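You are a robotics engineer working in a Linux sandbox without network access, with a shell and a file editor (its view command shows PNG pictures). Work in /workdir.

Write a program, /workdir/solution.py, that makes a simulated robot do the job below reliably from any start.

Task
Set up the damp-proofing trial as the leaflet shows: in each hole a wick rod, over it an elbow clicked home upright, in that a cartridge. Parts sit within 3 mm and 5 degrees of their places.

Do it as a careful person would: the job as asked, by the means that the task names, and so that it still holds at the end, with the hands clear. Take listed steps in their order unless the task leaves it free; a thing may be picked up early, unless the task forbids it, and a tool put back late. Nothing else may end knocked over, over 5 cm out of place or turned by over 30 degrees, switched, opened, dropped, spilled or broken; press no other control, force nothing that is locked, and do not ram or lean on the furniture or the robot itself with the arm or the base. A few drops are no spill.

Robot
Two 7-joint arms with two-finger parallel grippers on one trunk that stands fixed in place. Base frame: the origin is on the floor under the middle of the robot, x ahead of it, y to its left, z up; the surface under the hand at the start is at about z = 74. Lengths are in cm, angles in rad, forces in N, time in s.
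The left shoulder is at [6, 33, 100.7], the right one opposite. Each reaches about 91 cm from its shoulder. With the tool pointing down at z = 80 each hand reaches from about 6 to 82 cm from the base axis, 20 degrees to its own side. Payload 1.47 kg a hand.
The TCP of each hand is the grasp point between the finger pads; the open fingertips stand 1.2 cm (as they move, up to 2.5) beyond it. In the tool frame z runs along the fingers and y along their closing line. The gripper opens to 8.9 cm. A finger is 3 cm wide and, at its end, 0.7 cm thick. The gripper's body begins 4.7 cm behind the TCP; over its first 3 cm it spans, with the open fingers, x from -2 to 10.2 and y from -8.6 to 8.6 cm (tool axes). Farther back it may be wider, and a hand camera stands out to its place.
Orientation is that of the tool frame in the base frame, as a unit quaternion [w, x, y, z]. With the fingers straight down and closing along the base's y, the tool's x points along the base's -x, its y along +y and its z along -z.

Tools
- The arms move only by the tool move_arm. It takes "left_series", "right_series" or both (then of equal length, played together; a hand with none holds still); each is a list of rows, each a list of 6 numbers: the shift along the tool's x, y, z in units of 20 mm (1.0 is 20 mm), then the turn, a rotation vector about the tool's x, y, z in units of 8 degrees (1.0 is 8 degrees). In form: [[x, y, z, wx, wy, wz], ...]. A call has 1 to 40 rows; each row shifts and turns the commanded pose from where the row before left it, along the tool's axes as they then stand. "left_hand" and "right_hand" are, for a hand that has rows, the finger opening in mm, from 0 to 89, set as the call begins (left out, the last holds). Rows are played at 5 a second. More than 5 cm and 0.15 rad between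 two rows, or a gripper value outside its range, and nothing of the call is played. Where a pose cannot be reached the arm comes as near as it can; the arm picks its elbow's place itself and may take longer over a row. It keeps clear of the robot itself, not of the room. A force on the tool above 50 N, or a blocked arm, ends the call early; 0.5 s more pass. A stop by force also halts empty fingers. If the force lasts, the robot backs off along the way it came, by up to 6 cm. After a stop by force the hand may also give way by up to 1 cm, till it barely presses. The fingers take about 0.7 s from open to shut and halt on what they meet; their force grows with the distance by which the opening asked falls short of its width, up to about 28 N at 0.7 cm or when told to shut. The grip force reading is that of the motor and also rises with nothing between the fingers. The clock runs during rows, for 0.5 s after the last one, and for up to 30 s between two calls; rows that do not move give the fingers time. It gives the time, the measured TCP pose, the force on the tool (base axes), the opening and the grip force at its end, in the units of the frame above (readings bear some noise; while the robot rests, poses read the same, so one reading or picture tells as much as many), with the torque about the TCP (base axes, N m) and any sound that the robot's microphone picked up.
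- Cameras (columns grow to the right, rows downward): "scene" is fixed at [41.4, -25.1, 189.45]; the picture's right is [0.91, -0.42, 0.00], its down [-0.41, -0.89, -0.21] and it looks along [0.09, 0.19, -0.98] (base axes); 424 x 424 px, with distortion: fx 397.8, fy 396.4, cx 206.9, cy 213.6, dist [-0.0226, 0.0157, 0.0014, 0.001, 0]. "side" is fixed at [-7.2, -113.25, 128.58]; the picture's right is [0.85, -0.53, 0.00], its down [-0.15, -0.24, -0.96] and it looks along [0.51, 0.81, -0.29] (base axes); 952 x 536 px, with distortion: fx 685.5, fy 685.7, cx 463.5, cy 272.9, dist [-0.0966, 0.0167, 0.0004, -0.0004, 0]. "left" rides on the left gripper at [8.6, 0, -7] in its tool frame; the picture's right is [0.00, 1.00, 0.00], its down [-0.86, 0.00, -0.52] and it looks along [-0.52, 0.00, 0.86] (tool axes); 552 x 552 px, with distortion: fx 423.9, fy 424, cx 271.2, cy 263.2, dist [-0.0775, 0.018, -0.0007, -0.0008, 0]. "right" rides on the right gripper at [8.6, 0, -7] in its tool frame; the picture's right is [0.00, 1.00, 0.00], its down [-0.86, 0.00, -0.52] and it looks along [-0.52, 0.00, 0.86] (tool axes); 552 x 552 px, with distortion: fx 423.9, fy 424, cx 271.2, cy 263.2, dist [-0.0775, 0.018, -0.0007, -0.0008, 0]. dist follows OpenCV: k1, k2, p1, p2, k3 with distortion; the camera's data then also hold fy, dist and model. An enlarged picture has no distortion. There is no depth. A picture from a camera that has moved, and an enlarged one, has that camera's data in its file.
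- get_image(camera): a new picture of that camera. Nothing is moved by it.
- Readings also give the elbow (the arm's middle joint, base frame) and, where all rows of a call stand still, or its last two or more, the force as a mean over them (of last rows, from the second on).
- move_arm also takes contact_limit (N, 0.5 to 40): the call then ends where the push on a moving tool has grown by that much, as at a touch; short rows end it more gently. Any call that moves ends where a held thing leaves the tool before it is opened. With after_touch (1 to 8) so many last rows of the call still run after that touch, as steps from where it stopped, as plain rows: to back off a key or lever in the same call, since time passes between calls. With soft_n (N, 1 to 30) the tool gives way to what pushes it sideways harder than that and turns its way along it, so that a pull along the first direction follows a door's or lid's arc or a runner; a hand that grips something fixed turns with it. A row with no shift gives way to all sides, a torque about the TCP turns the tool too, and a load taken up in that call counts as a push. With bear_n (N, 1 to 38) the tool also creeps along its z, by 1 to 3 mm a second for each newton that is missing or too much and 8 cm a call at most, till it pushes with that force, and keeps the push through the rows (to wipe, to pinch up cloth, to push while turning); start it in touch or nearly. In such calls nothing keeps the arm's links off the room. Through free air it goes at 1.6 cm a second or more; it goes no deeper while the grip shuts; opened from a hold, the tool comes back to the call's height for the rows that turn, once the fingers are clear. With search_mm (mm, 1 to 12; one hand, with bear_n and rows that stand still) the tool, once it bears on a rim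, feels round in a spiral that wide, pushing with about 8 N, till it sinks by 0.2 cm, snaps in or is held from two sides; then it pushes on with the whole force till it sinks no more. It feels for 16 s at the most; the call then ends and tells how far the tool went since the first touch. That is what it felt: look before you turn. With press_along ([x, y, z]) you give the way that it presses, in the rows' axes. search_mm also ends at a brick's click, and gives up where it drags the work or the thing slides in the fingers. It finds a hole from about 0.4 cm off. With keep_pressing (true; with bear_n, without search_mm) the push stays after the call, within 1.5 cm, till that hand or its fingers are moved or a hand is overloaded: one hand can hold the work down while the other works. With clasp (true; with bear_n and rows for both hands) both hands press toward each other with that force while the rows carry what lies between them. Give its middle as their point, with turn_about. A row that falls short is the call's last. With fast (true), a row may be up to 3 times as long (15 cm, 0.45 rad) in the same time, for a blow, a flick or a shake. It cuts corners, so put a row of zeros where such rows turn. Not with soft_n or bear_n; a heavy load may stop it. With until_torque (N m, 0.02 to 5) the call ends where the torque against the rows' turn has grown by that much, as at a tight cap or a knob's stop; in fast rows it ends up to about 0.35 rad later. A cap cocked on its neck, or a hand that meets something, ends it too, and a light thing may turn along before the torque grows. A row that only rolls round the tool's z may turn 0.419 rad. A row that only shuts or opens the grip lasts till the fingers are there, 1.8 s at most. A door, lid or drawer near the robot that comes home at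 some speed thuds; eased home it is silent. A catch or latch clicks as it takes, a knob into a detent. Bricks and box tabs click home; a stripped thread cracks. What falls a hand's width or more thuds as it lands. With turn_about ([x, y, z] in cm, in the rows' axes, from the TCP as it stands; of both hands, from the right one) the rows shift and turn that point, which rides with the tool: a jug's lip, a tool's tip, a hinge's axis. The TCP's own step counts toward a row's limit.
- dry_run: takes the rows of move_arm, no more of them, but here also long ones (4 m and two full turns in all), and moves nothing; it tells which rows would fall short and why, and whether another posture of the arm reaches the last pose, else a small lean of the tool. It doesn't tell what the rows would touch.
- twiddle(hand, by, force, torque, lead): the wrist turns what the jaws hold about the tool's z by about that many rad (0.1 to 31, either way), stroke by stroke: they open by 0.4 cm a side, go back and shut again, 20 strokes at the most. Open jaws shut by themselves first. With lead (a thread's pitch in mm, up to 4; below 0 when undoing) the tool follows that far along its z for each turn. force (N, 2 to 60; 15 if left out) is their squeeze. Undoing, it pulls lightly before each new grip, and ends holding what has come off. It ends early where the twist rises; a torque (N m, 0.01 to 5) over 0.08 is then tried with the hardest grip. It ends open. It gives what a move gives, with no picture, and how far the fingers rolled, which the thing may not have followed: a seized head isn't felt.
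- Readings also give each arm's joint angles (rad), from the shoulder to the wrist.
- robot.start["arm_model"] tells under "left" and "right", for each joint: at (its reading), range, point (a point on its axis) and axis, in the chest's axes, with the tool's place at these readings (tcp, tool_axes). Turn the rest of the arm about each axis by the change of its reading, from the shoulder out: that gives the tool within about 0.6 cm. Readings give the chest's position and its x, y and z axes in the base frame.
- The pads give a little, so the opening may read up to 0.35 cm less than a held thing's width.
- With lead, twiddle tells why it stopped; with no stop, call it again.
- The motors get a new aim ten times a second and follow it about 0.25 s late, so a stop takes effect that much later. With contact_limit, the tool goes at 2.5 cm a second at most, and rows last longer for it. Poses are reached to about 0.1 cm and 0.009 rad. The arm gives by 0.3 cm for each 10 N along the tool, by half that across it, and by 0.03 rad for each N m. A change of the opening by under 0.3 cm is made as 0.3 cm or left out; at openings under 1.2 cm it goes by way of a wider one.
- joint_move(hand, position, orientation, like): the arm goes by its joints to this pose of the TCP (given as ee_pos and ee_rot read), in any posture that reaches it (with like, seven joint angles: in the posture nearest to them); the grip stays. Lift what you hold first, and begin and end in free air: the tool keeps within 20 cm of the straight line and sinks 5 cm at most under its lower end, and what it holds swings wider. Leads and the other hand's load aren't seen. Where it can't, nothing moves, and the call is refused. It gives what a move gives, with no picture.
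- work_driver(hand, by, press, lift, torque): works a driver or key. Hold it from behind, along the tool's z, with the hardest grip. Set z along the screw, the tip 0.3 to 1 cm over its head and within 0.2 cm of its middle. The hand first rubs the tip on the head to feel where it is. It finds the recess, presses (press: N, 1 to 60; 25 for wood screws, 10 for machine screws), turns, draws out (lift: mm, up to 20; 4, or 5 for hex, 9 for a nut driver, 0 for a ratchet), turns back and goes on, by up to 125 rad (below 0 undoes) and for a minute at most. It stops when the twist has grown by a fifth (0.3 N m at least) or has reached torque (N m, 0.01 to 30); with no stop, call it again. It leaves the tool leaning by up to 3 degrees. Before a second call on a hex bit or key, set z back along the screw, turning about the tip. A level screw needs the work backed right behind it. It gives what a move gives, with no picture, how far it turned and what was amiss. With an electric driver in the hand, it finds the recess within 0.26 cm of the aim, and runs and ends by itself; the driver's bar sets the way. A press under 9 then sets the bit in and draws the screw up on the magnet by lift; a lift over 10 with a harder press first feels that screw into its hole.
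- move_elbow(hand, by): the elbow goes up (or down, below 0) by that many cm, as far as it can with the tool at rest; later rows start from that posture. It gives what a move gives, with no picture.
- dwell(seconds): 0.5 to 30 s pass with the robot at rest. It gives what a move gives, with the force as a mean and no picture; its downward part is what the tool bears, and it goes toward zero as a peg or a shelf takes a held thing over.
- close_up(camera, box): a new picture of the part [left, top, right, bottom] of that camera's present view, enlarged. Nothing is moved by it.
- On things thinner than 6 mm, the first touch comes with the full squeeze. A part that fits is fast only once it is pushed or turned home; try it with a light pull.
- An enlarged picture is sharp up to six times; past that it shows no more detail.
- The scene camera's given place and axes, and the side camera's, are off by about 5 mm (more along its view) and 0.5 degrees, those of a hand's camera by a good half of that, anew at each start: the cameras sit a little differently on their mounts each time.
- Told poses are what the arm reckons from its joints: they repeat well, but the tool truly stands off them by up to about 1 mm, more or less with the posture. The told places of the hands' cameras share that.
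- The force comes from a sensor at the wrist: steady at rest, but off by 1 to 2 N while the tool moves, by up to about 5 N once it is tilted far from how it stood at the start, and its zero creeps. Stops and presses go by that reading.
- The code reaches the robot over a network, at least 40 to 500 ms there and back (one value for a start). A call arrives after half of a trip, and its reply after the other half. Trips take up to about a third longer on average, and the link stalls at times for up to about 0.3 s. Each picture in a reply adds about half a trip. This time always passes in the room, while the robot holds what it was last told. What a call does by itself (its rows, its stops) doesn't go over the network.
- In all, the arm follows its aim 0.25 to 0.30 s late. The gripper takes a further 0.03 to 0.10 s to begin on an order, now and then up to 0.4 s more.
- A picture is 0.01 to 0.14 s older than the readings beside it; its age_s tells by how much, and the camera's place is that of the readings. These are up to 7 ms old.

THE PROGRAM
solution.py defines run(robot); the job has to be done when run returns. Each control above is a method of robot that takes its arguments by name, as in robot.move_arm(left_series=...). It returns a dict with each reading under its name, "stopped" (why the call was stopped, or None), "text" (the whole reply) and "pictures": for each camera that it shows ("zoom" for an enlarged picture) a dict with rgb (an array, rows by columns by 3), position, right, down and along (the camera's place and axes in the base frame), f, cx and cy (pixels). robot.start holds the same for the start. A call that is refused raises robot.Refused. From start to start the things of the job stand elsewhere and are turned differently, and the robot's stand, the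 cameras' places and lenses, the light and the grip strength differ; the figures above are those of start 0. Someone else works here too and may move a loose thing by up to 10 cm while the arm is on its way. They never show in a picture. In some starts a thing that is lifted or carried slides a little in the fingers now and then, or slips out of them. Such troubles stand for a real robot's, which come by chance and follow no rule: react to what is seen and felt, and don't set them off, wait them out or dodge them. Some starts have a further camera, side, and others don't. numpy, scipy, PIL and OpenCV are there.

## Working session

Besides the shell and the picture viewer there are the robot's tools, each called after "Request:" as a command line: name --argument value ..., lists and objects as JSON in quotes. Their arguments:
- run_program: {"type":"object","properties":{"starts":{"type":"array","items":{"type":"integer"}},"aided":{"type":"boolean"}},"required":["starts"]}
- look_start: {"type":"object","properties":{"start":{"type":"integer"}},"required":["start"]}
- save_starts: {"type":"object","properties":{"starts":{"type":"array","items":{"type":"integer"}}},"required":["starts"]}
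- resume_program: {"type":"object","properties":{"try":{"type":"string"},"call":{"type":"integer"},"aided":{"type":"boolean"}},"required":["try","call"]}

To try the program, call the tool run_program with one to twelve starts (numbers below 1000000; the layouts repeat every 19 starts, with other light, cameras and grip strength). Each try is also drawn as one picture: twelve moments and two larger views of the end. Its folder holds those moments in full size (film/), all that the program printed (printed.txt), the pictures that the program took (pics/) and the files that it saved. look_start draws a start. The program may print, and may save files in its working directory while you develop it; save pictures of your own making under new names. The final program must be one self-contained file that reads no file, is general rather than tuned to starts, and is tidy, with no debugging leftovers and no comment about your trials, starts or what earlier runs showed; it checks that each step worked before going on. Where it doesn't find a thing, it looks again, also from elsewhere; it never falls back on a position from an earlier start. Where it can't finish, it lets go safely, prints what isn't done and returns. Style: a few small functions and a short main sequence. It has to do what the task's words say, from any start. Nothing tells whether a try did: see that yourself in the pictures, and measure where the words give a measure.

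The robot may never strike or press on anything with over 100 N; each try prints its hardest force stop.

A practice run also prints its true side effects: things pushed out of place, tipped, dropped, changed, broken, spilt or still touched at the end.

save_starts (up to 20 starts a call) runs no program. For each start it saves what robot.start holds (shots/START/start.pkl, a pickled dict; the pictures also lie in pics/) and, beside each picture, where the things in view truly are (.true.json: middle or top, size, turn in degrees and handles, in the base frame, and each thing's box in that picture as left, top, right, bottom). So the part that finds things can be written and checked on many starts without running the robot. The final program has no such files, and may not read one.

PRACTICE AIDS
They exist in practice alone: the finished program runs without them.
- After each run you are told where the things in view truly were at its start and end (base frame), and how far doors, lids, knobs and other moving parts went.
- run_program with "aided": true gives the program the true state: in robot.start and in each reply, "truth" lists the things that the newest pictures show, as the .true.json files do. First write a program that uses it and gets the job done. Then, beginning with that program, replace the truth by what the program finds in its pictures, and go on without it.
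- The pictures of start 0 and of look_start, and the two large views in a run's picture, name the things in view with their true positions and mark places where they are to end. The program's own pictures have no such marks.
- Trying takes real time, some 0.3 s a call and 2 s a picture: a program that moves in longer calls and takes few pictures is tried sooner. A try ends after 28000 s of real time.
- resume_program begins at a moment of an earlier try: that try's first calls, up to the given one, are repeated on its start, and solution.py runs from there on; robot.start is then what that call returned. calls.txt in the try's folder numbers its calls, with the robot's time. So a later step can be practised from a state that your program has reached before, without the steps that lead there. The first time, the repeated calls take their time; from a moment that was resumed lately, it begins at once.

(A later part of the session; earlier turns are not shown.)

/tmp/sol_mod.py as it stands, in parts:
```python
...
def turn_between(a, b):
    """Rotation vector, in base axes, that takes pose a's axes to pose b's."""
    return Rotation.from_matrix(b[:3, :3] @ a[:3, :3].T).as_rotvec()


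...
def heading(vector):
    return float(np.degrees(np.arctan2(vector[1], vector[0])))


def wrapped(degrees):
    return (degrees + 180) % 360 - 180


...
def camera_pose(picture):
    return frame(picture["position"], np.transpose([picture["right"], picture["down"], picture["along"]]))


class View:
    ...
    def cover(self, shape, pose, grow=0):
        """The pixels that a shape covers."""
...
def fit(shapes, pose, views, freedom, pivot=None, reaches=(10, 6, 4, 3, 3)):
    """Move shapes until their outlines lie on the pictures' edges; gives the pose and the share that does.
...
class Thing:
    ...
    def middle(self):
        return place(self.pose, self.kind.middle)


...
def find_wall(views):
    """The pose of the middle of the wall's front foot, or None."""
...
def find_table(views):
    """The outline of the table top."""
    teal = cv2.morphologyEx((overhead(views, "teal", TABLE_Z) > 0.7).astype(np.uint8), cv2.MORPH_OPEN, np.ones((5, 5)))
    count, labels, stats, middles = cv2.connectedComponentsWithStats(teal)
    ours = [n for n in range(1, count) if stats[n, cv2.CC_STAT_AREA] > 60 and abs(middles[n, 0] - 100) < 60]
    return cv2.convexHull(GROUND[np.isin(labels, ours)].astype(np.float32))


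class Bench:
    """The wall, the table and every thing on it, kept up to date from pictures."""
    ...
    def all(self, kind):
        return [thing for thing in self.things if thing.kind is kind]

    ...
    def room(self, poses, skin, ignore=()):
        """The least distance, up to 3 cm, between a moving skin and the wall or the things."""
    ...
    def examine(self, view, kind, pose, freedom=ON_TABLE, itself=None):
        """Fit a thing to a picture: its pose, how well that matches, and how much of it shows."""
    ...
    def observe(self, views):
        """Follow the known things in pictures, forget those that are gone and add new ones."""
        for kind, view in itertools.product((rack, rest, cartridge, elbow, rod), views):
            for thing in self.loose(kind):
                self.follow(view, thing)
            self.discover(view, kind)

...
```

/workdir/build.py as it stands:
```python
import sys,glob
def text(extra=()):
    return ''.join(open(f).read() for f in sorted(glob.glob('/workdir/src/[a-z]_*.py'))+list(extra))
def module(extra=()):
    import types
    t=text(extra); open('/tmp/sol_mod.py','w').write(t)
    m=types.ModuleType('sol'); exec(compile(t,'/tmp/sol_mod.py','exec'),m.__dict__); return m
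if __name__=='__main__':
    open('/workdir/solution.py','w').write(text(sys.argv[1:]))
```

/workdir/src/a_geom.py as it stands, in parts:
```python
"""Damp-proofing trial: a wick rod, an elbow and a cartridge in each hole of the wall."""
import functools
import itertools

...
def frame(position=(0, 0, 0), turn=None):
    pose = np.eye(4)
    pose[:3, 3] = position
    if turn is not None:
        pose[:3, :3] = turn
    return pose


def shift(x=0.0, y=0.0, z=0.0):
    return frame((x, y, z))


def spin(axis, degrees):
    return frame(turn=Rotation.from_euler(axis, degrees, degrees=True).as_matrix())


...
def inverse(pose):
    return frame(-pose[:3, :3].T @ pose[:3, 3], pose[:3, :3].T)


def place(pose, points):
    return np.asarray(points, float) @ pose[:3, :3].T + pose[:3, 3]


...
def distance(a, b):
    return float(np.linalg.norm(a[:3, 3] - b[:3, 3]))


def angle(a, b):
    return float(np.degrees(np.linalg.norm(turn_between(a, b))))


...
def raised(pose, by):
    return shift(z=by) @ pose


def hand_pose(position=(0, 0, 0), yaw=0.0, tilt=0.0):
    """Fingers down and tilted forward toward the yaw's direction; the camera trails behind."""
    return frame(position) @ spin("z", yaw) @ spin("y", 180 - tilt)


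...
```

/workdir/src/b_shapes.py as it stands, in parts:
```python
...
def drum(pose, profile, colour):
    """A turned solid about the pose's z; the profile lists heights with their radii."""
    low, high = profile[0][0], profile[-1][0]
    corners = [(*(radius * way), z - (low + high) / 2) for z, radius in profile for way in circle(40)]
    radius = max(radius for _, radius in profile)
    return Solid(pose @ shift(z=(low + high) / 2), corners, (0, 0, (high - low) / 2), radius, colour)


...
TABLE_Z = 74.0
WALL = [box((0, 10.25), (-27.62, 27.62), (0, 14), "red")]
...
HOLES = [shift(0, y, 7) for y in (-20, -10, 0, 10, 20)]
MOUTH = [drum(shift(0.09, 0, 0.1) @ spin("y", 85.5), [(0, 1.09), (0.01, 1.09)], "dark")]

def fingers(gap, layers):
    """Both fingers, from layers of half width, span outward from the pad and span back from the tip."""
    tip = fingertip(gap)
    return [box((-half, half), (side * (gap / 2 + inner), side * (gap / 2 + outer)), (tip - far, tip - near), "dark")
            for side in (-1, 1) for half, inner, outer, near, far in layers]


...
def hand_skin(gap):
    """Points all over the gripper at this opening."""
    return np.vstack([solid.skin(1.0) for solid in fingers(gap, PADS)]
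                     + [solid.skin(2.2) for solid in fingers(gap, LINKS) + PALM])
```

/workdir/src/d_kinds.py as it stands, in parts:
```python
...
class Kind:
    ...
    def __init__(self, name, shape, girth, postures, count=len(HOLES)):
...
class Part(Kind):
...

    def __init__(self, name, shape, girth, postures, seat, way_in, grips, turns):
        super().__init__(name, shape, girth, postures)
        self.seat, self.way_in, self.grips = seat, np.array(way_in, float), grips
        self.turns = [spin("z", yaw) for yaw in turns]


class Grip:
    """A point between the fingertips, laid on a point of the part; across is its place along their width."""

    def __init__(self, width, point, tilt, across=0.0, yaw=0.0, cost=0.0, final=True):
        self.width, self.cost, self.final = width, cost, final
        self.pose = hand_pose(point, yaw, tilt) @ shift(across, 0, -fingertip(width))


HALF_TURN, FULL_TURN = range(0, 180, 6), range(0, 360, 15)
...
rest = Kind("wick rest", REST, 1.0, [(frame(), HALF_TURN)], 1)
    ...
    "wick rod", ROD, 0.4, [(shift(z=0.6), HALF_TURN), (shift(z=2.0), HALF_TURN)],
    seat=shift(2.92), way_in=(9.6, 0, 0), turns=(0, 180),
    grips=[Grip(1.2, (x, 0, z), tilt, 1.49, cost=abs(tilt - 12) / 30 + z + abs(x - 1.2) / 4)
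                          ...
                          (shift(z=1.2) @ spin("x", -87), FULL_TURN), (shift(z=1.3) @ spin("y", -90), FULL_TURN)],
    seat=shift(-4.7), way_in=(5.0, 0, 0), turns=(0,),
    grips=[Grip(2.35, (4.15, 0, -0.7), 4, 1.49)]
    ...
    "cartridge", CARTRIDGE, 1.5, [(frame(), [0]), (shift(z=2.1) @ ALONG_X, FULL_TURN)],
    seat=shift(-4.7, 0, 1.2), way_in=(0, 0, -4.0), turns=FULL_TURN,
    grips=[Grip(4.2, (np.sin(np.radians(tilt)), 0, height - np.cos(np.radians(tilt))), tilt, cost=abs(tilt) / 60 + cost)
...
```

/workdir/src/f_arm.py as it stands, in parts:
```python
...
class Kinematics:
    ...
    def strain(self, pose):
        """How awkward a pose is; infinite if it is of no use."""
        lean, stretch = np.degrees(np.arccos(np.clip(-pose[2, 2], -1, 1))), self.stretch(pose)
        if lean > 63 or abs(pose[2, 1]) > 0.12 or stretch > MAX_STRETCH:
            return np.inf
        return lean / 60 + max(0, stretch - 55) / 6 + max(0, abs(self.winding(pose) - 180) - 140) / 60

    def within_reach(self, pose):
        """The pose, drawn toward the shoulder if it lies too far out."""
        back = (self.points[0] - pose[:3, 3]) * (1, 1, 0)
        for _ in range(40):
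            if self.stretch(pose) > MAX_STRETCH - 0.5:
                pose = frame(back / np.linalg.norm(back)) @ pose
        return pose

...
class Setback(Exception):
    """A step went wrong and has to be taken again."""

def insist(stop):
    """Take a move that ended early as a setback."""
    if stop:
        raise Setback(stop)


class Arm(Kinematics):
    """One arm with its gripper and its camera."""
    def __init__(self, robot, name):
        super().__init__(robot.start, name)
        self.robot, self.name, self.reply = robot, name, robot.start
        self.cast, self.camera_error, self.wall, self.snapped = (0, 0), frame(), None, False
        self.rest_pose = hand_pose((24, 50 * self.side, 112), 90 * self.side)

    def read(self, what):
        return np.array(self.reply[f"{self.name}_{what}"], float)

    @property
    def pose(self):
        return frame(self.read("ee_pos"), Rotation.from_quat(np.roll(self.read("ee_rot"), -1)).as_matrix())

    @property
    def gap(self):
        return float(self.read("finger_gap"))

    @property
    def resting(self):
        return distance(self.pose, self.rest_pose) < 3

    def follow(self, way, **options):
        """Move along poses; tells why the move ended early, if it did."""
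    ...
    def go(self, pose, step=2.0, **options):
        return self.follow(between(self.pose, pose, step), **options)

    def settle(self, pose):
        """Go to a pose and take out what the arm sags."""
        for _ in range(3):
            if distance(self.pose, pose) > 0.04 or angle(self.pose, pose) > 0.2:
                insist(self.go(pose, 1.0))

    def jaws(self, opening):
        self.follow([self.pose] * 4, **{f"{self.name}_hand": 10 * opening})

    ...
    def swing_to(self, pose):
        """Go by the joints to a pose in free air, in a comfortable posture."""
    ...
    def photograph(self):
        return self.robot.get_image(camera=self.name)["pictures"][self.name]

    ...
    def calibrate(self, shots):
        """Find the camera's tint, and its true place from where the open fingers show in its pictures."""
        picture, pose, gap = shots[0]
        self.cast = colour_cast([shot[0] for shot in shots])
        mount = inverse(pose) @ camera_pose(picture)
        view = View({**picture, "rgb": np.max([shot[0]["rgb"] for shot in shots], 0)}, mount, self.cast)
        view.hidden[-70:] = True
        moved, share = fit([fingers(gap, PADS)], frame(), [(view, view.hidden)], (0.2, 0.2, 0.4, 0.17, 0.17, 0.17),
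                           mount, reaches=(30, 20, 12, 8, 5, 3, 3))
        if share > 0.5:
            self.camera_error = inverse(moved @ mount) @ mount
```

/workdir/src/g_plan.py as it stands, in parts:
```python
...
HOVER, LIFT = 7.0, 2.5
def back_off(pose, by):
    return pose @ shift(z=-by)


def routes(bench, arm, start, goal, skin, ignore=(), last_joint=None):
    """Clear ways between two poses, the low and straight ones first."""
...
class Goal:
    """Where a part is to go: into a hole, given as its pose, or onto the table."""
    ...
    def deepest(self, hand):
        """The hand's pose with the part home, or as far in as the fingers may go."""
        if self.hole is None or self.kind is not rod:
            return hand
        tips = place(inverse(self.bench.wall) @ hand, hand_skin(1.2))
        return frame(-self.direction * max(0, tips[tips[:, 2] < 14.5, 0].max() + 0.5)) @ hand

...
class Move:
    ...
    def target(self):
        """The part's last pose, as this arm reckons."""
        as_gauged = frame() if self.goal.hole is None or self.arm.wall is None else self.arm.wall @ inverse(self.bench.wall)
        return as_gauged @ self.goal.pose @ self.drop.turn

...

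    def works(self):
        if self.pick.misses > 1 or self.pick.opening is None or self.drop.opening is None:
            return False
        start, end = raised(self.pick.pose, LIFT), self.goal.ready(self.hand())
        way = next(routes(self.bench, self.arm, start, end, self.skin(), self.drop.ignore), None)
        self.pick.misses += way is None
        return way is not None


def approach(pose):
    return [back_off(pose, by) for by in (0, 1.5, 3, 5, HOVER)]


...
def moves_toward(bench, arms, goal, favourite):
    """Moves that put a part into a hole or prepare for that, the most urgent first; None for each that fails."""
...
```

```bash
cd /workdir && cat > src/h_moves.py <<'E'


# ---------------------------------------------------------------- getting about and looking

FIRST_LOOKS = {"left": [((33, 45, 111), 0, -11), ((33, 16, 111), 0, -11), ((50, 35, 108), -20, -10)],
               "right": [((33, -42, 111), 0, -11), ((33, -13, 111), 0, -11), ((58, -25, 108), 0, -5)]}
FURTHER_LOOKS = [(16, -16), (16, 16), (14, -42), (14, 42), (-14, -45), (-14, -15), (-14, 15), (-14, 45),
                 (16, 0), (-5, -30), (-5, 0), (-5, 30), (35, -45), (35, 45)]
PARTS = (rod, elbow, cartridge)


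def aloft(bench, arm, pose, skin):
    """The pose, raised until the hand may swing over everything."""
    top = max([TABLE_Z + 14.5] + [place(thing.pose, thing.kind.skin)[:, 2].max() for thing in bench.things])
    return arm.within_reach(raised(pose, max(0, top + 6 - place(pose, skin)[:, 2].min())))


def clear_way(bench, arm, goal, skin, ignore=()):
    ways = routes(bench, arm, arm.pose, goal, skin, ignore, arm.read("joint angles")[6])
    return next(filter(arm.can_follow, itertools.islice(ways, 5)), None)


def travel(bench, arm, goal, skin=None, ignore=()):
    """Go along a clear way to a pose."""
    way = clear_way(bench, arm, goal, arm.skin if skin is None else skin, ignore)
    insist(arm.follow(way) if way else "no clear way")


def fly(bench, arm, goal, skin=None, ignore=()):
    """Go up, and then by the joints to above a pose."""
    skin = arm.skin if skin is None else skin
    top = aloft(bench, arm, arm.pose, skin)
    if distance(arm.pose, top) > 0.5:
        way = clear_way(bench, arm, top, skin, ignore)
        insist(arm.follow(way) if way else arm.go(top, contact_limit=12))
    arm.swing_to(aloft(bench, arm, goal, skin))


def make_room(bench, arms, worker=None):
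    """Take every arm but the working one to its rest."""
    for arm in arms:
        if arm is not worker and not arm.resting:
            fly(bench, arm, arm.rest_pose)


def survey(arms):
    """Look over the table with both hands; gives what stands there."""
    views = []
    for arm, other in zip(arms, arms[::-1]):
        other.swing_to(other.rest_pose)
        shots = []
        for look in FIRST_LOOKS[arm.name]:
            arm.swing_to(hand_pose(*look))
            shots.append((arm.photograph(), arm.pose, arm.gap))
        arm.calibrate(shots)
        views += [arm.view(*shot) for shot in shots]
    wall = find_wall(views)
    if wall is None:
        raise Setback("the wall was not found")
    bench = Bench(wall, find_table(views))
    bench.observe(views)
    return bench


def viewpoint(bench, arms, point):
    """The arm and the pose that give the best view of a point on the table."""
    best = (np.inf, None, None)
    for arm, yaw, tilt in itertools.product(arms, range(0, 360, 30), (-30, -15, 0, 15)):
        camera = hand_pose((0, 0, 0), yaw, tilt) @ arm.mount
        pose = hand_pose(point - camera[:3, 3] + camera[:3, 2] * 36 / camera[2, 2], yaw, tilt)
        pose = aloft(bench, arm, pose, hand_skin(8.9))
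        x, y, z = place(inverse(pose @ arm.mount), point)
        sight = np.linspace(place(pose, arm.mount[:3, 3]), point, 30)
        cost = (arm.strain(pose) / 4 + 4 * (x ** 2 + y ** 2) / z ** 2 + z / 30 + 0.1 * arm.resting
                + max(0, 1 - bench.gap(WALL, bench.wall, sight)) + 9 * (bench.room([pose], hand_skin(8.9)) < 3))
        best = min(best, (cost, arm, pose), key=lambda option: option[0])
    return best[1:]


def take_stock(bench, arms, near=None, thorough=False):
    """Look from further places for as long as a part is missing, first near where it was."""
    points = [place(bench.wall, (x, y, 3)) for x, y in FURTHER_LOOKS]
    if near is not None:
        points = sorted(points + [np.r_[near[:2], TABLE_Z + 3]], key=lambda point: np.linalg.norm(point[:2] - near[:2]))
    for point in points:
        if not thorough and all(len(bench.all(kind)) >= kind.count for kind in PARTS):
            return
        arm, pose = viewpoint(bench, arms, point)
        with contextlib.suppress(Setback):
            make_room(bench, arms, arm)
            fly(bench, arm, pose)
            arm.jaws(8.9)
            bench.observe([arm.look()])


def gauge_wall(bench, arms, arm):
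    """Measure the holes from close by, so that they are known the way this arm reckons."""
    views = []
    make_room(bench, arms, arm)
    for y in (-15 * arm.side, 0, 15 * arm.side):
        pose = arm.within_reach(bench.wall @ hand_pose((-8, y, 13), 0, 15))
        with contextlib.suppress(Setback):
            if not views:
                fly(bench, arm, pose)
                arm.jaws(8.9)
            travel(bench, arm, pose)
            views.append(arm.look())
    for view, thing in itertools.product(views, bench.things):
        if place(inverse(bench.wall), thing.middle())[0] < 3:
            view.hidden |= view.cover(thing.kind.shape, thing.pose, 4)
    wall, share = fit([WALL] + MOUTHS, bench.wall, [(view, view.hidden) for view in views],
                      (0.3, 0.3, 0.2, 0.1, 0.1, 0.6)) if views else (None, 0)
    arm.wall = wall if share > 0.3 else bench.wall
E
cat > src/i_job.py <<'E'


# ---------------------------------------------------------------- handling one part

IN_HAND = (0.4, 0.03, 0.4, 0.3, 4, 0.3)
IN_SEAT = (0.3, 0.3, 0.3, 3, 3, 3)
NUDGES = [(0, 0), (0, 0.25), (0, -0.25), (0.25, 0), (-0.25, 0), (0, 0.5), (0, -0.5)]


def check_pick(move):
    """Look at the thing to be taken; gives the hand's pose for that."""
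    bench, thing = move.bench, move.thing
    bench.observe([move.arm.look()])
    grasp = thing.pose @ move.pick.turn @ move.grip.pose
    if thing not in bench.things or distance(grasp, move.pick.pose) > 1.5 or angle(grasp, move.pick.pose) > 10:
        raise Setback(f"the {move.kind.name} is not where it was")
    if bench.room(approach(grasp), hand_skin(round(move.pick.opening, 1)), [thing]) < 0.1:
        raise Setback(f"no room at the {move.kind.name}")
    return grasp


def take(move):
    """Close the fingers on the thing and lift it a little."""
    bench, arm = move.bench, move.arm
    fly(bench, arm, back_off(move.pick.pose, HOVER))
    arm.jaws(move.pick.opening)
    travel(bench, arm, back_off(check_pick(move), HOVER))
    grasp = check_pick(move)
    try:
        insist(arm.go(back_off(grasp, HOVER - 1)) or arm.go(grasp, 1.0, contact_limit=8))
        arm.settle(grasp)
        arm.jaws(0)
        insist(not move.in_hand() and f"the {move.kind.name} was not gripped well")
    except Setback:
        move.thing.setbacks += 1
        arm.jaws(move.pick.opening)
        arm.go(back_off(grasp, HOVER))
        raise


def carry(move):
    """Bring the held part to just before its goal."""
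    bench, arm, ready, ignore = move.bench, move.arm, move.goal.ready(move.hand()), move.drop.ignore
    if clear_way(bench, arm, ready, move.skin(), ignore) is None:
        fly(bench, arm, ready, move.skin(), ignore)
    travel(bench, arm, ready, move.skin(), ignore)


def gauge_grip(move):
    """See how the part sits in the fingers now."""
    view, tool = move.arm.look(), move.arm.pose
    pose, share = fit([move.kind.shape], tool @ move.held, [(view, view.hidden)], IN_HAND, tool @ shift(z=1))
    if share > 0.4:
        move.held = inverse(tool) @ pose


def press(arm, end, direction, unloaded, limit):
    """Push toward a pose in small steps, yielding sideways, until it is reached, clicks or resists; gives the way left."""
    arm.snapped, righted = False, 0.0
    insist_free(arm.go(end, 0.5, contact_limit=4))
    for _ in range(50):
        force, pose = arm.read("ft_force") - unloaded, arm.pose
        push, left = -force @ direction, (end[:3, 3] - pose[:3, 3]) @ direction
        if arm.snapped or push > limit or left < 0.05:
            break
        righted += angle(pose, end)
        step = 0.2 * direction + 0.03 * (force + push * direction)
        insist_free(arm.follow([frame(pose[:3, 3] + step, (end if righted < 4 else pose)[:3, :3])]))
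    return left


def insist_free(stop):
    """Take a move that ended early, other than at a touch, as a setback."""
    insist(stop and "contact" not in stop and stop)


def relax(arm, unloaded):
    """Give way until the hand presses on nothing."""
    for _ in range(7):
        force = arm.read("ft_force") - unloaded
        if np.linalg.norm(force) < 1.2:
            break
        arm.follow([frame(0.045 * force) @ arm.pose])


def feed(move):
    """Bring the held part into its place, or as far as the fingers may go; tells whether it is surely home."""
    arm, goal, kind = move.arm, move.goal, move.kind
    across = np.array([move.bench.wall[:3, 1], np.cross(goal.direction, move.bench.wall[:3, 1])])
    for nudge in NUDGES:
        gauge_grip(move)
        hand = frame(nudge @ across) @ move.hand()
        arm.settle(goal.ready(hand))
        unloaded = arm.read("ft_force")
        beyond, limit, slack = (0.4, 2.0, 1.0) if goal.hole is None else kind.fitting
        left = press(arm, frame(beyond * goal.direction) @ goal.deepest(hand), goal.direction, unloaded, limit) - beyond
        relax(arm, unloaded)
        if left < slack:
            return goal.hole is None or kind is cartridge and left < 0.2 or arm.snapped
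        insist(arm.go(frame(-goal.direction * (np.linalg.norm(goal.way_in) - left)) @ arm.pose, 1.0))
    raise Setback(f"the {kind.name} does not go in")


def push_home(move):
    """Push a part that sits in its hole the rest of the way with the closed fingers."""
    arm, goal, pusher = move.arm, move.goal, move.kind.pusher
    hand = move.target() @ pusher.pose
    left = (move.hand() - arm.pose)[:3, 3] @ goal.direction
    behind = frame(-goal.direction * (left + 1.2)) @ hand
    insist(arm.go(frame(-goal.direction * ((arm.pose - behind)[:3, 3] @ goal.direction)) @ arm.pose))
    arm.settle(behind)
    arm.jaws(0)
    unloaded = arm.read("ft_force")
    left = press(arm, frame(0.5 * goal.direction) @ hand, goal.direction, unloaded, pusher.force) - 0.5
    relax(arm, unloaded)
    insist(arm.go(frame(-1.5 * goal.direction) @ arm.pose))
    return arm.snapped or abs(left) < 0.3


def inspect(move):
    """Look at the part just put in its place."""
    bench, arm, thing = move.bench, move.arm, move.thing
    insist(arm.go(back_off(arm.pose, 4)))
    arm.jaws(move.drop.opening)
    view = arm.look()
    pose, match, shown = bench.examine(view, move.kind, move.target(), IN_SEAT, thing)
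    return pose, match, shown


def deliver(move):
    arm, thing, goal = move.arm, move.thing, move.goal
    insist(arm.go(raised(arm.pose, LIFT), 0.6))
    carry(move)
    home = feed(move)
    arm.jaws(move.drop.opening)
    thing.pose, thing.hole, thing.seen_from = goal.pose @ move.drop.turn, goal.hole, np.inf
    if not home:
        home = push_home(move)
    inspect(move)
    insist(not home and "not home")


def fill(bench, arms, kind, hole):
    """Get a part of a kind into a hole."""
    goal, arm = Goal(bench, kind, bench.wall @ HOLES[hole] @ kind.seat, hole), None
    for _ in range(12):
        favourite = next((arm for arm in arms if not arm.resting), None)
        move = next(filter(None, moves_toward(bench, arms, goal, favourite)), None)
        if move is None:
            take_stock(bench, arms, thorough=True)
            continue
        try:
            if move.goal is goal and move.arm.wall is None:
                gauge_wall(bench, arms, move.arm)
            make_room(bench, arms, move.arm)
            take(move)
            deliver(move)
            if move.goal is goal:
                return
        except Setback as setback:
            print("setback:", setback)
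            if move.thing.hole is not None or move.in_hand():
                raise
            take_stock(bench, arms, move.thing.middle())
    raise Setback(f"no {kind.name} could be put into hole {hole + 1}")


def run(robot):
    arms = [Arm(robot, "left"), Arm(robot, "right")]
    try:
        bench = survey(arms)
        take_stock(bench, arms)
        for kind, hole in itertools.product(PARTS, reversed(range(len(HOLES)))):
            fill(bench, arms, kind, hole)
        make_room(bench, arms)
    except Setback as setback:
        print("Not done:", setback)
E
python3 - <<'E'
p='src/a_geom.py'; t=open(p).read()
t=t.replace("import functools\n","import contextlib\nimport functools\n"); open(p,'w').write(t)
p='src/b_shapes.py'; t=open(p).read()
t=t.replace('''MOUTH = [drum(shift(0.09, 0, 0.1) @ spin("y", 85.5), [(0, 1.09), (0.01, 1.09)], "dark")]''','''MOUTHS = [[drum(hole @ shift(0.09, 0, 0.1) @ spin("y", 85.5), [(0, 1.09), (0.01, 1.09)], "dark")] for hole in HOLES]''')
open(p,'w').write(t)
p='src/d_kinds.py'; t=open(p).read()
t=t.replace("def __init__(self, name, shape, girth, postures, seat, way_in, grips, turns):","def __init__(self, name, shape, girth, postures, seat, way_in, turns, fitting, pusher, grips):")
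t=t.replace("        self.turns = [spin","        self.fitting, self.pusher = fitting, pusher\n        self.turns = [spin")
t=t.replace("cost=0.0, final=True):\n        self.width, self.cost, self.final = width, cost, final","cost=0.0, final=True, force=0.0):\n        self.width, self.cost, self.final, self.force = width, cost, final, force")
t=t.replace("way_in=(9.6, 0, 0), turns=(0, 180),","way_in=(9.6, 0, 0), turns=(0, 180), fitting=(0, 8, 0.5),\n    pusher=Grip(0, (-5.7, 0, -1.3), 6, 1.49, force=5),")
t=t.replace("way_in=(5.0, 0, 0), turns=(0,),","way_in=(5.0, 0, 0), turns=(0,), fitting=(0.35, 34, 0.7),\n    pusher=Grip(0, (-1.2, 0, 0), 12, 1.49, force=42),")
t=t.replace("way_in=(0, 0, -4.0), turns=FULL_TURN,","way_in=(0, 0, -4.0), turns=FULL_TURN, fitting=(0.3, 30, 2.0),\n    pusher=Grip(0, (0, 0, 14.5), 0, force=40),")
open(p,'w').write(t)
p='src/f_arm.py'; t=open(p).read()
t=t.replace('''    @property
    def resting(self):''','''    @property
    def skin(self):
        return hand_skin(round(max(self.gap, 0), 1))

    @property
    def resting(self):''')
t=t.replace("self.cast, self.camera_error, self.wall, self.snapped = (0, 0), frame(), None, False","self.cast, self.mount, self.camera_error, self.wall, self.snapped = (0, 0), frame(), frame(), None, False")
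t=t.replace("        mount = inverse(pose) @ camera_pose(picture)","        mount = self.mount = inverse(pose) @ camera_pose(picture)")
open(p,'w').write(t)
p='src/g_plan.py'; t=open(p).read()
t=t.replace('''    def works(self):''','''    def in_hand(self):
        return -0.4 < self.arm.gap - self.grip.width < 0.3

    def works(self):''')
open(p,'w').write(t)
E
grep -h "stopped\|contact\|snap" -r runs/00[5-9]*/printed.txt runs/01[01]*/printed.txt | cut -c1-200 | sort | uniq -c | sort -rn | head -20; ls runs; ls runs/014_start1; head -c 1200 runs/014_start1/calls.txt; grep -n "MOUTH" t*.py | head
```

```text
      1 stopped in row 2 (left hand): the force on the tool passed its limit at 52 N (the readings are from after the stop); the commanded pose is now the measured one ['stopped', 'text', 'time', 'chest posit
      1 go left [58.14 13.   82.49] err [-0.87 -0.09 -0.09] ang [-0.02  0.19  0.11] F [-0.8, 0.4, -0.2] T [-0.04, -0.02, -0.02] gap 1.2 28.2 t 24.3 ["stopped in row 1 (left hand): the force on the tool change
      1 [59.2  12.93 82.63] e [-1.81 -0.08 -0.12] a [0.8 2.3 0.1] F [-4.9, -0.3, 0.9] T [0.01, -0.48, 0.02] gap 2.4 27.9 t 64.7 ['stops so far: 1, the hardest at 52 N', 'stopped in row 2 (left hand): the forc
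      1 [58.85 12.78 82.74] e [-1.06 -0.08 -0.  ] a [ 0.6  1.4 -0. ] F [-26.8, 3.0, 8.3] T [0.07, 0.05, 0.12] gap 2.4 27.6 t 62.8 ['heard: snap']
      1 [58.84 12.95 82.74] e [-0.97 -0.06 -0.01] a [ 0.6  1.  -0.1] F [-23.2, 3.3, 8.4] T [0.05, -0.1, 0.08] gap 2.4 27.8 t 59.4 ['heard: snap']
002_start0
003_start0
004_start0
005_start0
006_start0
007_start0
008_start0
009_start0
010_start0
011_start0
012_start19
013_start20
013_start21
013_start22
013_start25
013_start26
013_start27
013_start29
013_start30
013_start31
013_start33
013_start36
013_start37
014_start1
calls.txt
film
film.png
pics
printed.txt
solution.py
1 6.8 s joint_move
2 8.4 s move_arm
3 8.7 s dry_run
4 10.8 s move_arm
5 11.1 s dry_run
6 12.8 s move_arm
7 13.1 s dry_run
8 14.1 s move_arm
9 14.3 s dry_run
10 15.3 s move_arm
11 15.6 s dry_run
12 16.6 s move_arm
13 16.8 s dry_run
14 17.8 s move_arm
15 18.0 s dry_run
16 19.3 s move_arm
17 19.5 s dry_run
18 20.9 s move_arm
19 21.1 s dry_run
20 23.5 s move_arm
21 30.3 s joint_move
22 31.7 s move_arm
23 31.9 s dry_run
24 34.7 s move_arm
25 34.9 s dry_run
26 36.7 s move_arm
27 37.0 s dry_run
28 37.9 s move_arm
29 38.3 s dry_run
30 39.3 s move_arm
31 39.6 s dry_run
32 40.8 s move_arm
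33 41.0 s dry_run
34 42.0 s move_arm
35 42.2 s dry_run
36 43.5 s move_arm
37 43.8 s dry_run
38 45.1 s move_arm
39 45.4 s dry_run
40 47.6 s move_arm
```

```bash
cd /workdir && grep -h "stopped in" -r runs/0*/printed.txt | grep -o "stopped in.*" | cut -c1-330 | sort -u | head; cat runs/011_start0/printed.txt | cut -c1-130 | head -70; python3 - <<'E'
import data,pickle,glob
print(open('data.py').read()[:1500])
E
```

```text
stopped in row 1 (left hand): the force on the tool changed by as much as was asked; the commanded pose now lies on the row's line, as far along as the tool got"]
stopped in row 2 (left hand): the force on the tool passed its limit at 52 N (the readings are from after the stop); the commanded pose is now the measured one ['stopped', 'text', 'time', 'chest position', 'chest axes', 'stops so far', 'stopped in row 2 (left hand)', 'truth', 'pictures']
stopped in row 2 (left hand): the force on the tool passed its limit at 52 N (the readings are from after the stop); the commanded pose is now the measured one']
stopped in row 3 (left hand): the force on the tool changed by as much as was asked; the commanded pose now lies on the row's line, as far along as the tool got
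stopped in row 3 (left hand): the force on the tool changed by as much as was asked; the commanded pose now lies on the row's line, as far along as the tool got F [-1.5, 0.2, 0.3] gap 1.2 27.7 t 22.5 []
[58.54 12.85 82.78] e [ 0.03 -0.01  0.04] a [ 0.3  0.3 -0.2] F [-0.4, -1.7, -1.4] T [-0.04, 0.01, -0.03] gap 2.4 28.4 t 55.7 []
[58.69 12.83 82.73] e [-0.42 -0.03 -0.01] a [ 0.3  0.8 -0.1] F [-11.5, 0.3, 3.0] T [0.0, 0.03, 0.03] gap 2.4 27.9 t 57.4 []
[58.71 12.83 82.74] e [-0.6  -0.03 -0.  ] a [ 0.4  0.9 -0.2] F [-15.9, 1.4, 4.0] T [-0.01, 0.08, 0.05] gap 2.4 27.7 t 58.8 []
[58.72 12.83 82.75] e [-0.79 -0.03  0.01] a [ 0.4  1.1 -0.2] F [-18.8, 1.5, 5.2] T [-0.02, 0.1, 0.07] gap 2.4 27.8 t 60.1 []
[58.74 12.83 82.76] e [-0.97 -0.03  0.02] a [ 0.4  1.4 -0.2] F [-24.9, 2.5, 9.0] T [0.0, 0.14, 0.08] gap 2.4 27.8 t 61.4 []
[58.85 12.78 82.74] e [-1.06 -0.08 -0.  ] a [ 0.6  1.4 -0. ] F [-26.8, 3.0, 8.3] T [0.07, 0.05, 0.12] gap 2.4 27.6 t 62.8 ['heard:
[58.84 12.79 82.73] e [ 0.08 -0.07 -0.01] a [0.4 0.9 0.1] F [2.9, -1.9, -1.8] T [0.08, 0.41, 0.06] gap 2.4 28.2 t 64.1 []
[58.84 12.79 82.73] e [ 0.08 -0.07 -0.01] a [0.4 0.9 0.1] F [-0.3, 0.1, -0.1] T [-0.01, -0.05, -0.01] gap 4.52 0.1 t 66.1 []
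[57.54 13.03 89.72] e [-0.07  0.02 -0.03] a [0.1 0.2 0. ] F [-0.2, 0.2, -0.1] T [-0.03, -0.03, -0.01] gap 4.52 0.0 t 67.4 []
    feed elbow [58.5, 12.9, 82.3] -90.0 90 [79.7, 85.0]
[58.81 12.86 82.81] e [0.05 0.   0.07] a [ 0.2 -0.   0.2] F [0.0, 0.1, 0.4] T [-0.02, -0.01, -0.01] gap 4.52 0.1 t 69.1 []
[58.75 12.81 82.72] e [-0.01 -0.05 -0.02] a [ 0.2 -0.   0.1] F [0.8, -1.7, 0.1] T [-0.06, -0.05, 0.0] gap 2.4 27.7 t 70.4 []
[58.75 12.9  82.67] e [-0.01 -0.11 -0.08] a [ 2.1 -0.  -0. ] F [1.0, -3.7, 0.2] T [0.87, -0.01, 0.03] gap 2.48 27.9 t 71.8 []
[58.75 12.89 82.68] e [-0.01 -0.12 -0.07] a [ 2.2 -0.  -0. ] F [-0.3, 0.1, 0.0] T [-0.01, -0.04, -0.01] gap 4.48 0.0 t 73.7 []
[57.63 12.93 89.83] e [ 0.02 -0.08  0.08] a [ 0.2  0.2 -0.1] F [-0.4, -0.1, -0.1] T [0.0, -0.06, -0.01] gap 4.48 0.1 t 75.1 []
    feed elbow [58.5, 12.9, 82.3] -90.0 90 [79.7, 85.0]
[58.74 13.02 82.73] e [-0.02  0.01 -0.02] a [ 0.2  0.3 -0.1] F [-0.3, -0.2, 0.2] T [0.01, -0.04, 0.0] gap 4.48 0.0 t 76.8 []
[58.73 12.95 82.77] e [-0.03 -0.06  0.02] a [ 0.5  0.3 -0.1] F [-1.3, -2.2, 0.2] T [0.09, -0.05, -0.02] gap 2.52 28.2 t 78.1 []
[58.72 12.95 82.78] e [ 0.51 -0.06  0.03] a [ 0.6 -0.   0. ] F [11.7, -4.9, -0.2] T [0.19, 0.04, 0.02] gap 2.52 28.2 t 79.5 []
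    feed elbow [58.5, 12.9, 82.3] -90.0 90 [79.7, 85.0]
import pickle, glob, cv2, numpy as np, re
def runs():
    fs=sorted(glob.glob('runs/01[23]_start*/log.pkl'),key=lambda f:int(re.search(r'start(\d+)',f).group(1)))
    return {int(re.search(r'start(\d+)',f).group(1)):f for f in fs}
def load(f):
    L=pickle.load(open(f,'rb'))
    for e in L:
        if 'pic' in e and e['pic']['rgb'].ndim<3: e['pic']['rgb']=cv2.imdecode(e['pic']['rgb'],1)
    return L
```

```bash
cd /workdir && python3 - <<'E'
p='src/f_arm.py'; t=open(p).read()
t=t.replace('''def insist(stop):
    """Take a move that ended early as a setback."""
    if stop:
        raise Setback(stop)
''','''def insist(stop, touch_allowed=False):
    """Take a move that ended early as a setback."""
    if stop and not (touch_allowed and "as much as was asked" in stop):
        raise Setback(stop)
''')
open(p,'w').write(t)
p='src/i_job.py'; t=open(p).read()
t=t.replace(t[t.index("def insist_free"):t.index("def relax")],"")
t=t.replace("insist_free(arm.go(end, 0.5, contact_limit=4))","insist(arm.go(end, 0.5, contact_limit=4), touch_allowed=True)").replace("insist_free(","insist(")
open(p,'w').write(t)
E
cat > v/x_dev.py <<'E'


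# ======== dev logging
import pickle, time, traceback
np.set_printoptions(precision=2, suppress=True, linewidth=250)
LOG = open("log.txt", "w"); SHOTS = []; G = {"n": 0, "pic": 0, "t0": time.time(), "time": 0, "bench": None, "truth": None}
def log(*a):
    print(*a, file=LOG, flush=True)
def ypr(P):
    return np.array([wrapped(heading(P[:3, 1]) - 90), -np.degrees(np.arcsin(np.clip(P[2, 0], -1, 1))), np.degrees(np.arcsin(P[2, 1]))]).round(1)
class Spy:
    def __init__(self, robot):
        self.r = robot; self.start = robot.start; self.Refused = robot.Refused
    def __getattr__(self, name):
        def call(**k):
            G["n"] += 1
            try:
                r = getattr(self.r, name)(**k)
            except self.Refused as e:
                log(f"  #{G['n']} {name} REFUSED {e}"); raise
            if name == "get_image":
                G["truth"] = r.get("truth"); G["pic"] += 1; G["picture"] = r["pictures"][k["camera"]]
            elif name == "dry_run":
                if "would fall short" in r["text"]: log(f"  #{G['n']} dry", r["text"][:260].replace("\n", " | "))
            else:
                h = k.get("hand") or ("left" if "left_series" in k else "right")
                P = frame(r[h + "_ee_pos"], Rotation.from_quat(np.roll(r[h + "_ee_rot"], -1)).as_matrix())
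                G["time"] = r["time"]
                extra = [l for l in r["text"].split("\n") if l.startswith("heard") or "reach" in l]
                log(f"  #{G['n']} t{r['time']:.0f} {h[0]} {'J' if name == 'joint_move' else len(k[h + '_series'])}", P[:3, 3], ypr(P), "F", np.round(r[h + "_ft_force"], 1),
                    "T", np.array(r[h + "_torque"]), "g", r[h + "_finger_gap"], "j3,7", np.array(r[h + "_joint angles"])[[2, 6]], (r["stopped"] or "")[-150:].replace("the commanded pose now lies on the row's line, as far along as the tool got", "")[-60 if "as much" in (r["stopped"] or "") else 0:], *extra)
            return r
        return call
NAMES = {"wick rod": "wick rod", "elbow": "feed elbow", "cartridge": "fluid cartridge"}
def versus(kind, pose):
    c = place(pose, {"wick rod": (0, 0, 0), "elbow": (2.3, 0, 1.325), "cartridge": (0, 0, 7.25)}[kind.name])
    T = [t for t in G["truth"] or [] if t["name"] == NAMES[kind.name]]
    if not T: return f"est {c}"
    t = min(T, key=lambda t: np.linalg.norm(t["centre"] - c))
    ax = pose[:3, 2 if kind is cartridge else 0]
    return f"est-true {c - t['centre']} axis {ax} true {t['centre']} yaw {t['yaw']} tilt {t['tilt']} ft {t.get('foot_top_z')}"
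def state():
    b = G["bench"]
    return b and dict(wall=b.wall, table=b.table, things=[(t.kind.name, t.pose, t.hole, t.seen_from) for t in b.things])
_look = Arm.look
def look(self):
    v = _look(self); p = dict(G["picture"]); p["rgb"] = cv2.imencode(".jpg", p["rgb"], [cv2.IMWRITE_JPEG_QUALITY, 97, cv2.IMWRITE_JPEG_SAMPLING_FACTOR, cv2.IMWRITE_JPEG_SAMPLING_FACTOR_444])[1]
    m = G.get("move")
    SHOTS.append(dict(n=G["n"], why=traceback.extract_stack()[-2].name, pic=p, arm=self.name, pose=self.pose, gap=self.gap, cast=self.cast, err=self.camera_error, wall=self.wall, truth=G["truth"], state=state(),
                      move=m and dict(kind=m.kind.name, held=m.held, grip=m.grip.pose, target=m.target(), hole=m.goal.hole)))
    log(f"  #{G['n']} shot {len(SHOTS) - 1} {SHOTS[-1]['why']}")
    return v
Arm.look = look
def wrap(name, after=None, before=None):
    f = globals()[name]
    def g(*a, **k):
        s = before(*a, **k) if before else None
        try:
            r = f(*a, **k)
        except Setback as e:
            log(f"! {name}: {e}"); raise
        if after: after(r, s, *a, **k)
        return r
    globals()[name] = g
def _take(m):
    G["move"] = m
    log(f"== t{G['time']:.0f} real {time.time() - G['t0']:.0f} {m.arm.name} {m.kind.name} at", m.thing.middle(), "->", m.goal.hole if m.goal.hole is not None else m.goal.pose[:3, 3], "grip", m.kind.grips.index(m.grip), ypr(m.pick.pose), ypr(m.drop.pose), "open", m.pick.opening, m.drop.opening)
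def _survey(r, s, arms):
    G["bench"] = r; log("survey wall", r.wall[:3, 3], heading(r.wall[:3, 0]), [(k.name, len(r.all(k))) for k in PARTS + (rest, rack)])
def _grip(r, s, m):
    D = m.held @ m.grip.pose
    log("> grip shift", place(m.held, m.kind.middle) - place(inverse(m.grip.pose), m.kind.middle), "turn", np.degrees(Rotation.from_matrix(D[:3, :3]).as_rotvec()), "same" if s is m.held else "", versus(m.kind, m.arm.pose @ m.held))
wrap("survey", _survey); wrap("take", None, _take); wrap("deliver"); wrap("carry")
wrap("take_stock", lambda r, s, b, *a, **k: log("> stock", [(k.name, len(b.all(k))) for k in PARTS]))
wrap("check_pick", lambda r, s, m: log("> pick", versus(m.kind, m.thing.pose)))
wrap("gauge_grip", _grip, lambda m: m.held)
wrap("gauge_wall", lambda r, s, b, arms, a: log("> wall", a.name, a.wall[:3, 3], np.degrees(turn_between(frame(), a.wall)), a.wall is b.wall))
wrap("press", lambda r, s, a, *x: log("> press left", round(r, 2), "snap" if a.snapped else ""))
wrap("feed", lambda r, s, m: log("> feed", r)); wrap("push_home", lambda r, s, m: log("> push", r))
wrap("inspect", lambda r, s, m: log("> inspect off", place(r[0], m.kind.middle) - place(m.target(), m.kind.middle), np.degrees(turn_between(m.target(), r[0])), "match %.2f shown %.2f" % r[1:3], versus(m.kind, r[0])))
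_run = run
def run(robot):
    try:
        _run(Spy(robot))
    except Exception:
        log(traceback.format_exc()); raise
    finally:
        log(f"END t{G['time']:.0f} real {time.time() - G['t0']:.0f} cpu {time.process_time():.0f}"); pickle.dump(SHOTS, open("shots.pkl", "wb"))
E
python3 build.py v/x_dev.py && python3 -c "import solution" && rm -f log.txt
```

```text
(no output)
```

Request:
run_program --starts '[0]' --aided true

```text
start 0: the program ran to its end; ended at 204 s after 124 calls; force stops 0; side effects: none; picture: runs/015_start0/film.png
truly, at the start (base frame, cm): wick rod middle [41.5, 13.2, 76.0], turned -88.0 degrees; fluid cartridge middle [70.7, -39.0, 81.2], turned 169.0 degrees; wick rod middle [41.7, 8.7, 76.0], turned -88.0 degrees; fluid cartridge middle [54.7, -19.8, 81.2], turned -169.0 degrees; wick rod middle [41.8, 4.4, 76.0], turned -88.0 degrees; fluid cartridge middle [53.9, -1.0, 81.2], turned 83.0 degrees; wick rod middle [41.9, -0.1, 76.0], turned -88.0 degrees; fluid cartridge middle [48.8, -45.1, 81.2], turned 31.0 degrees; wick rod middle [42.0, -4.6, 76.0], turned -88.0 degrees; fluid cartridge middle [71.8, -30.5, 81.2], turned 113.0 degrees; feed elbow middle [49.7, 45.7, 76.5], turned -114.0 degrees; feed elbow middle [41.3, 24.6, 76.5], turned -83.0 degrees; feed elbow middle [41.2, 33.1, 76.5], turned -67.0 degrees; feed elbow middle [58.9, 40.8, 76.5], turned -81.0 degrees; feed elbow middle [55.1, 22.8, 76.5], turned -72.0 degrees; wick rest middle [41.8, 4.3, 74.9], turned -88.0 degrees
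truly, at the end (base frame, cm): wick rod middle [41.5, 13.2, 76.0], turned -88.0 degrees; fluid cartridge middle [70.7, -39.0, 81.2], turned 169.0 degrees; wick rod middle [41.7, 8.7, 76.0], turned -88.0 degrees; fluid cartridge middle [52.6, -26.9, 81.2], turned -166.0 degrees; wick rod middle [59.8, 23.0, 80.7], turned -91.0 degrees; fluid cartridge middle [40.9, -26.9, 81.2], turned 66.0 degrees; wick rod middle [41.9, -0.1, 76.0], turned -88.0 degrees; fluid cartridge middle [48.8, -45.1, 81.2], turned 31.0 degrees; wick rod middle [42.0, -4.6, 76.0], turned -88.0 degrees; fluid cartridge middle [71.8, -30.5, 81.2], turned 113.0 degrees; feed elbow middle [49.7, 45.7, 76.5], turned -114.0 degrees; feed elbow middle [41.3, 24.6, 76.5], turned -83.0 degrees; feed elbow middle [41.2, 33.1, 76.5], turned -67.0 degrees; feed elbow middle [58.9, 40.8, 76.5], turned -81.0 degrees; feed elbow middle [55.1, 22.8, 76.5], turned -72.0 degrees; wick rest middle [41.8, 4.3, 74.9], turned -88.0 degrees
setback: not home
Not done: not home
```

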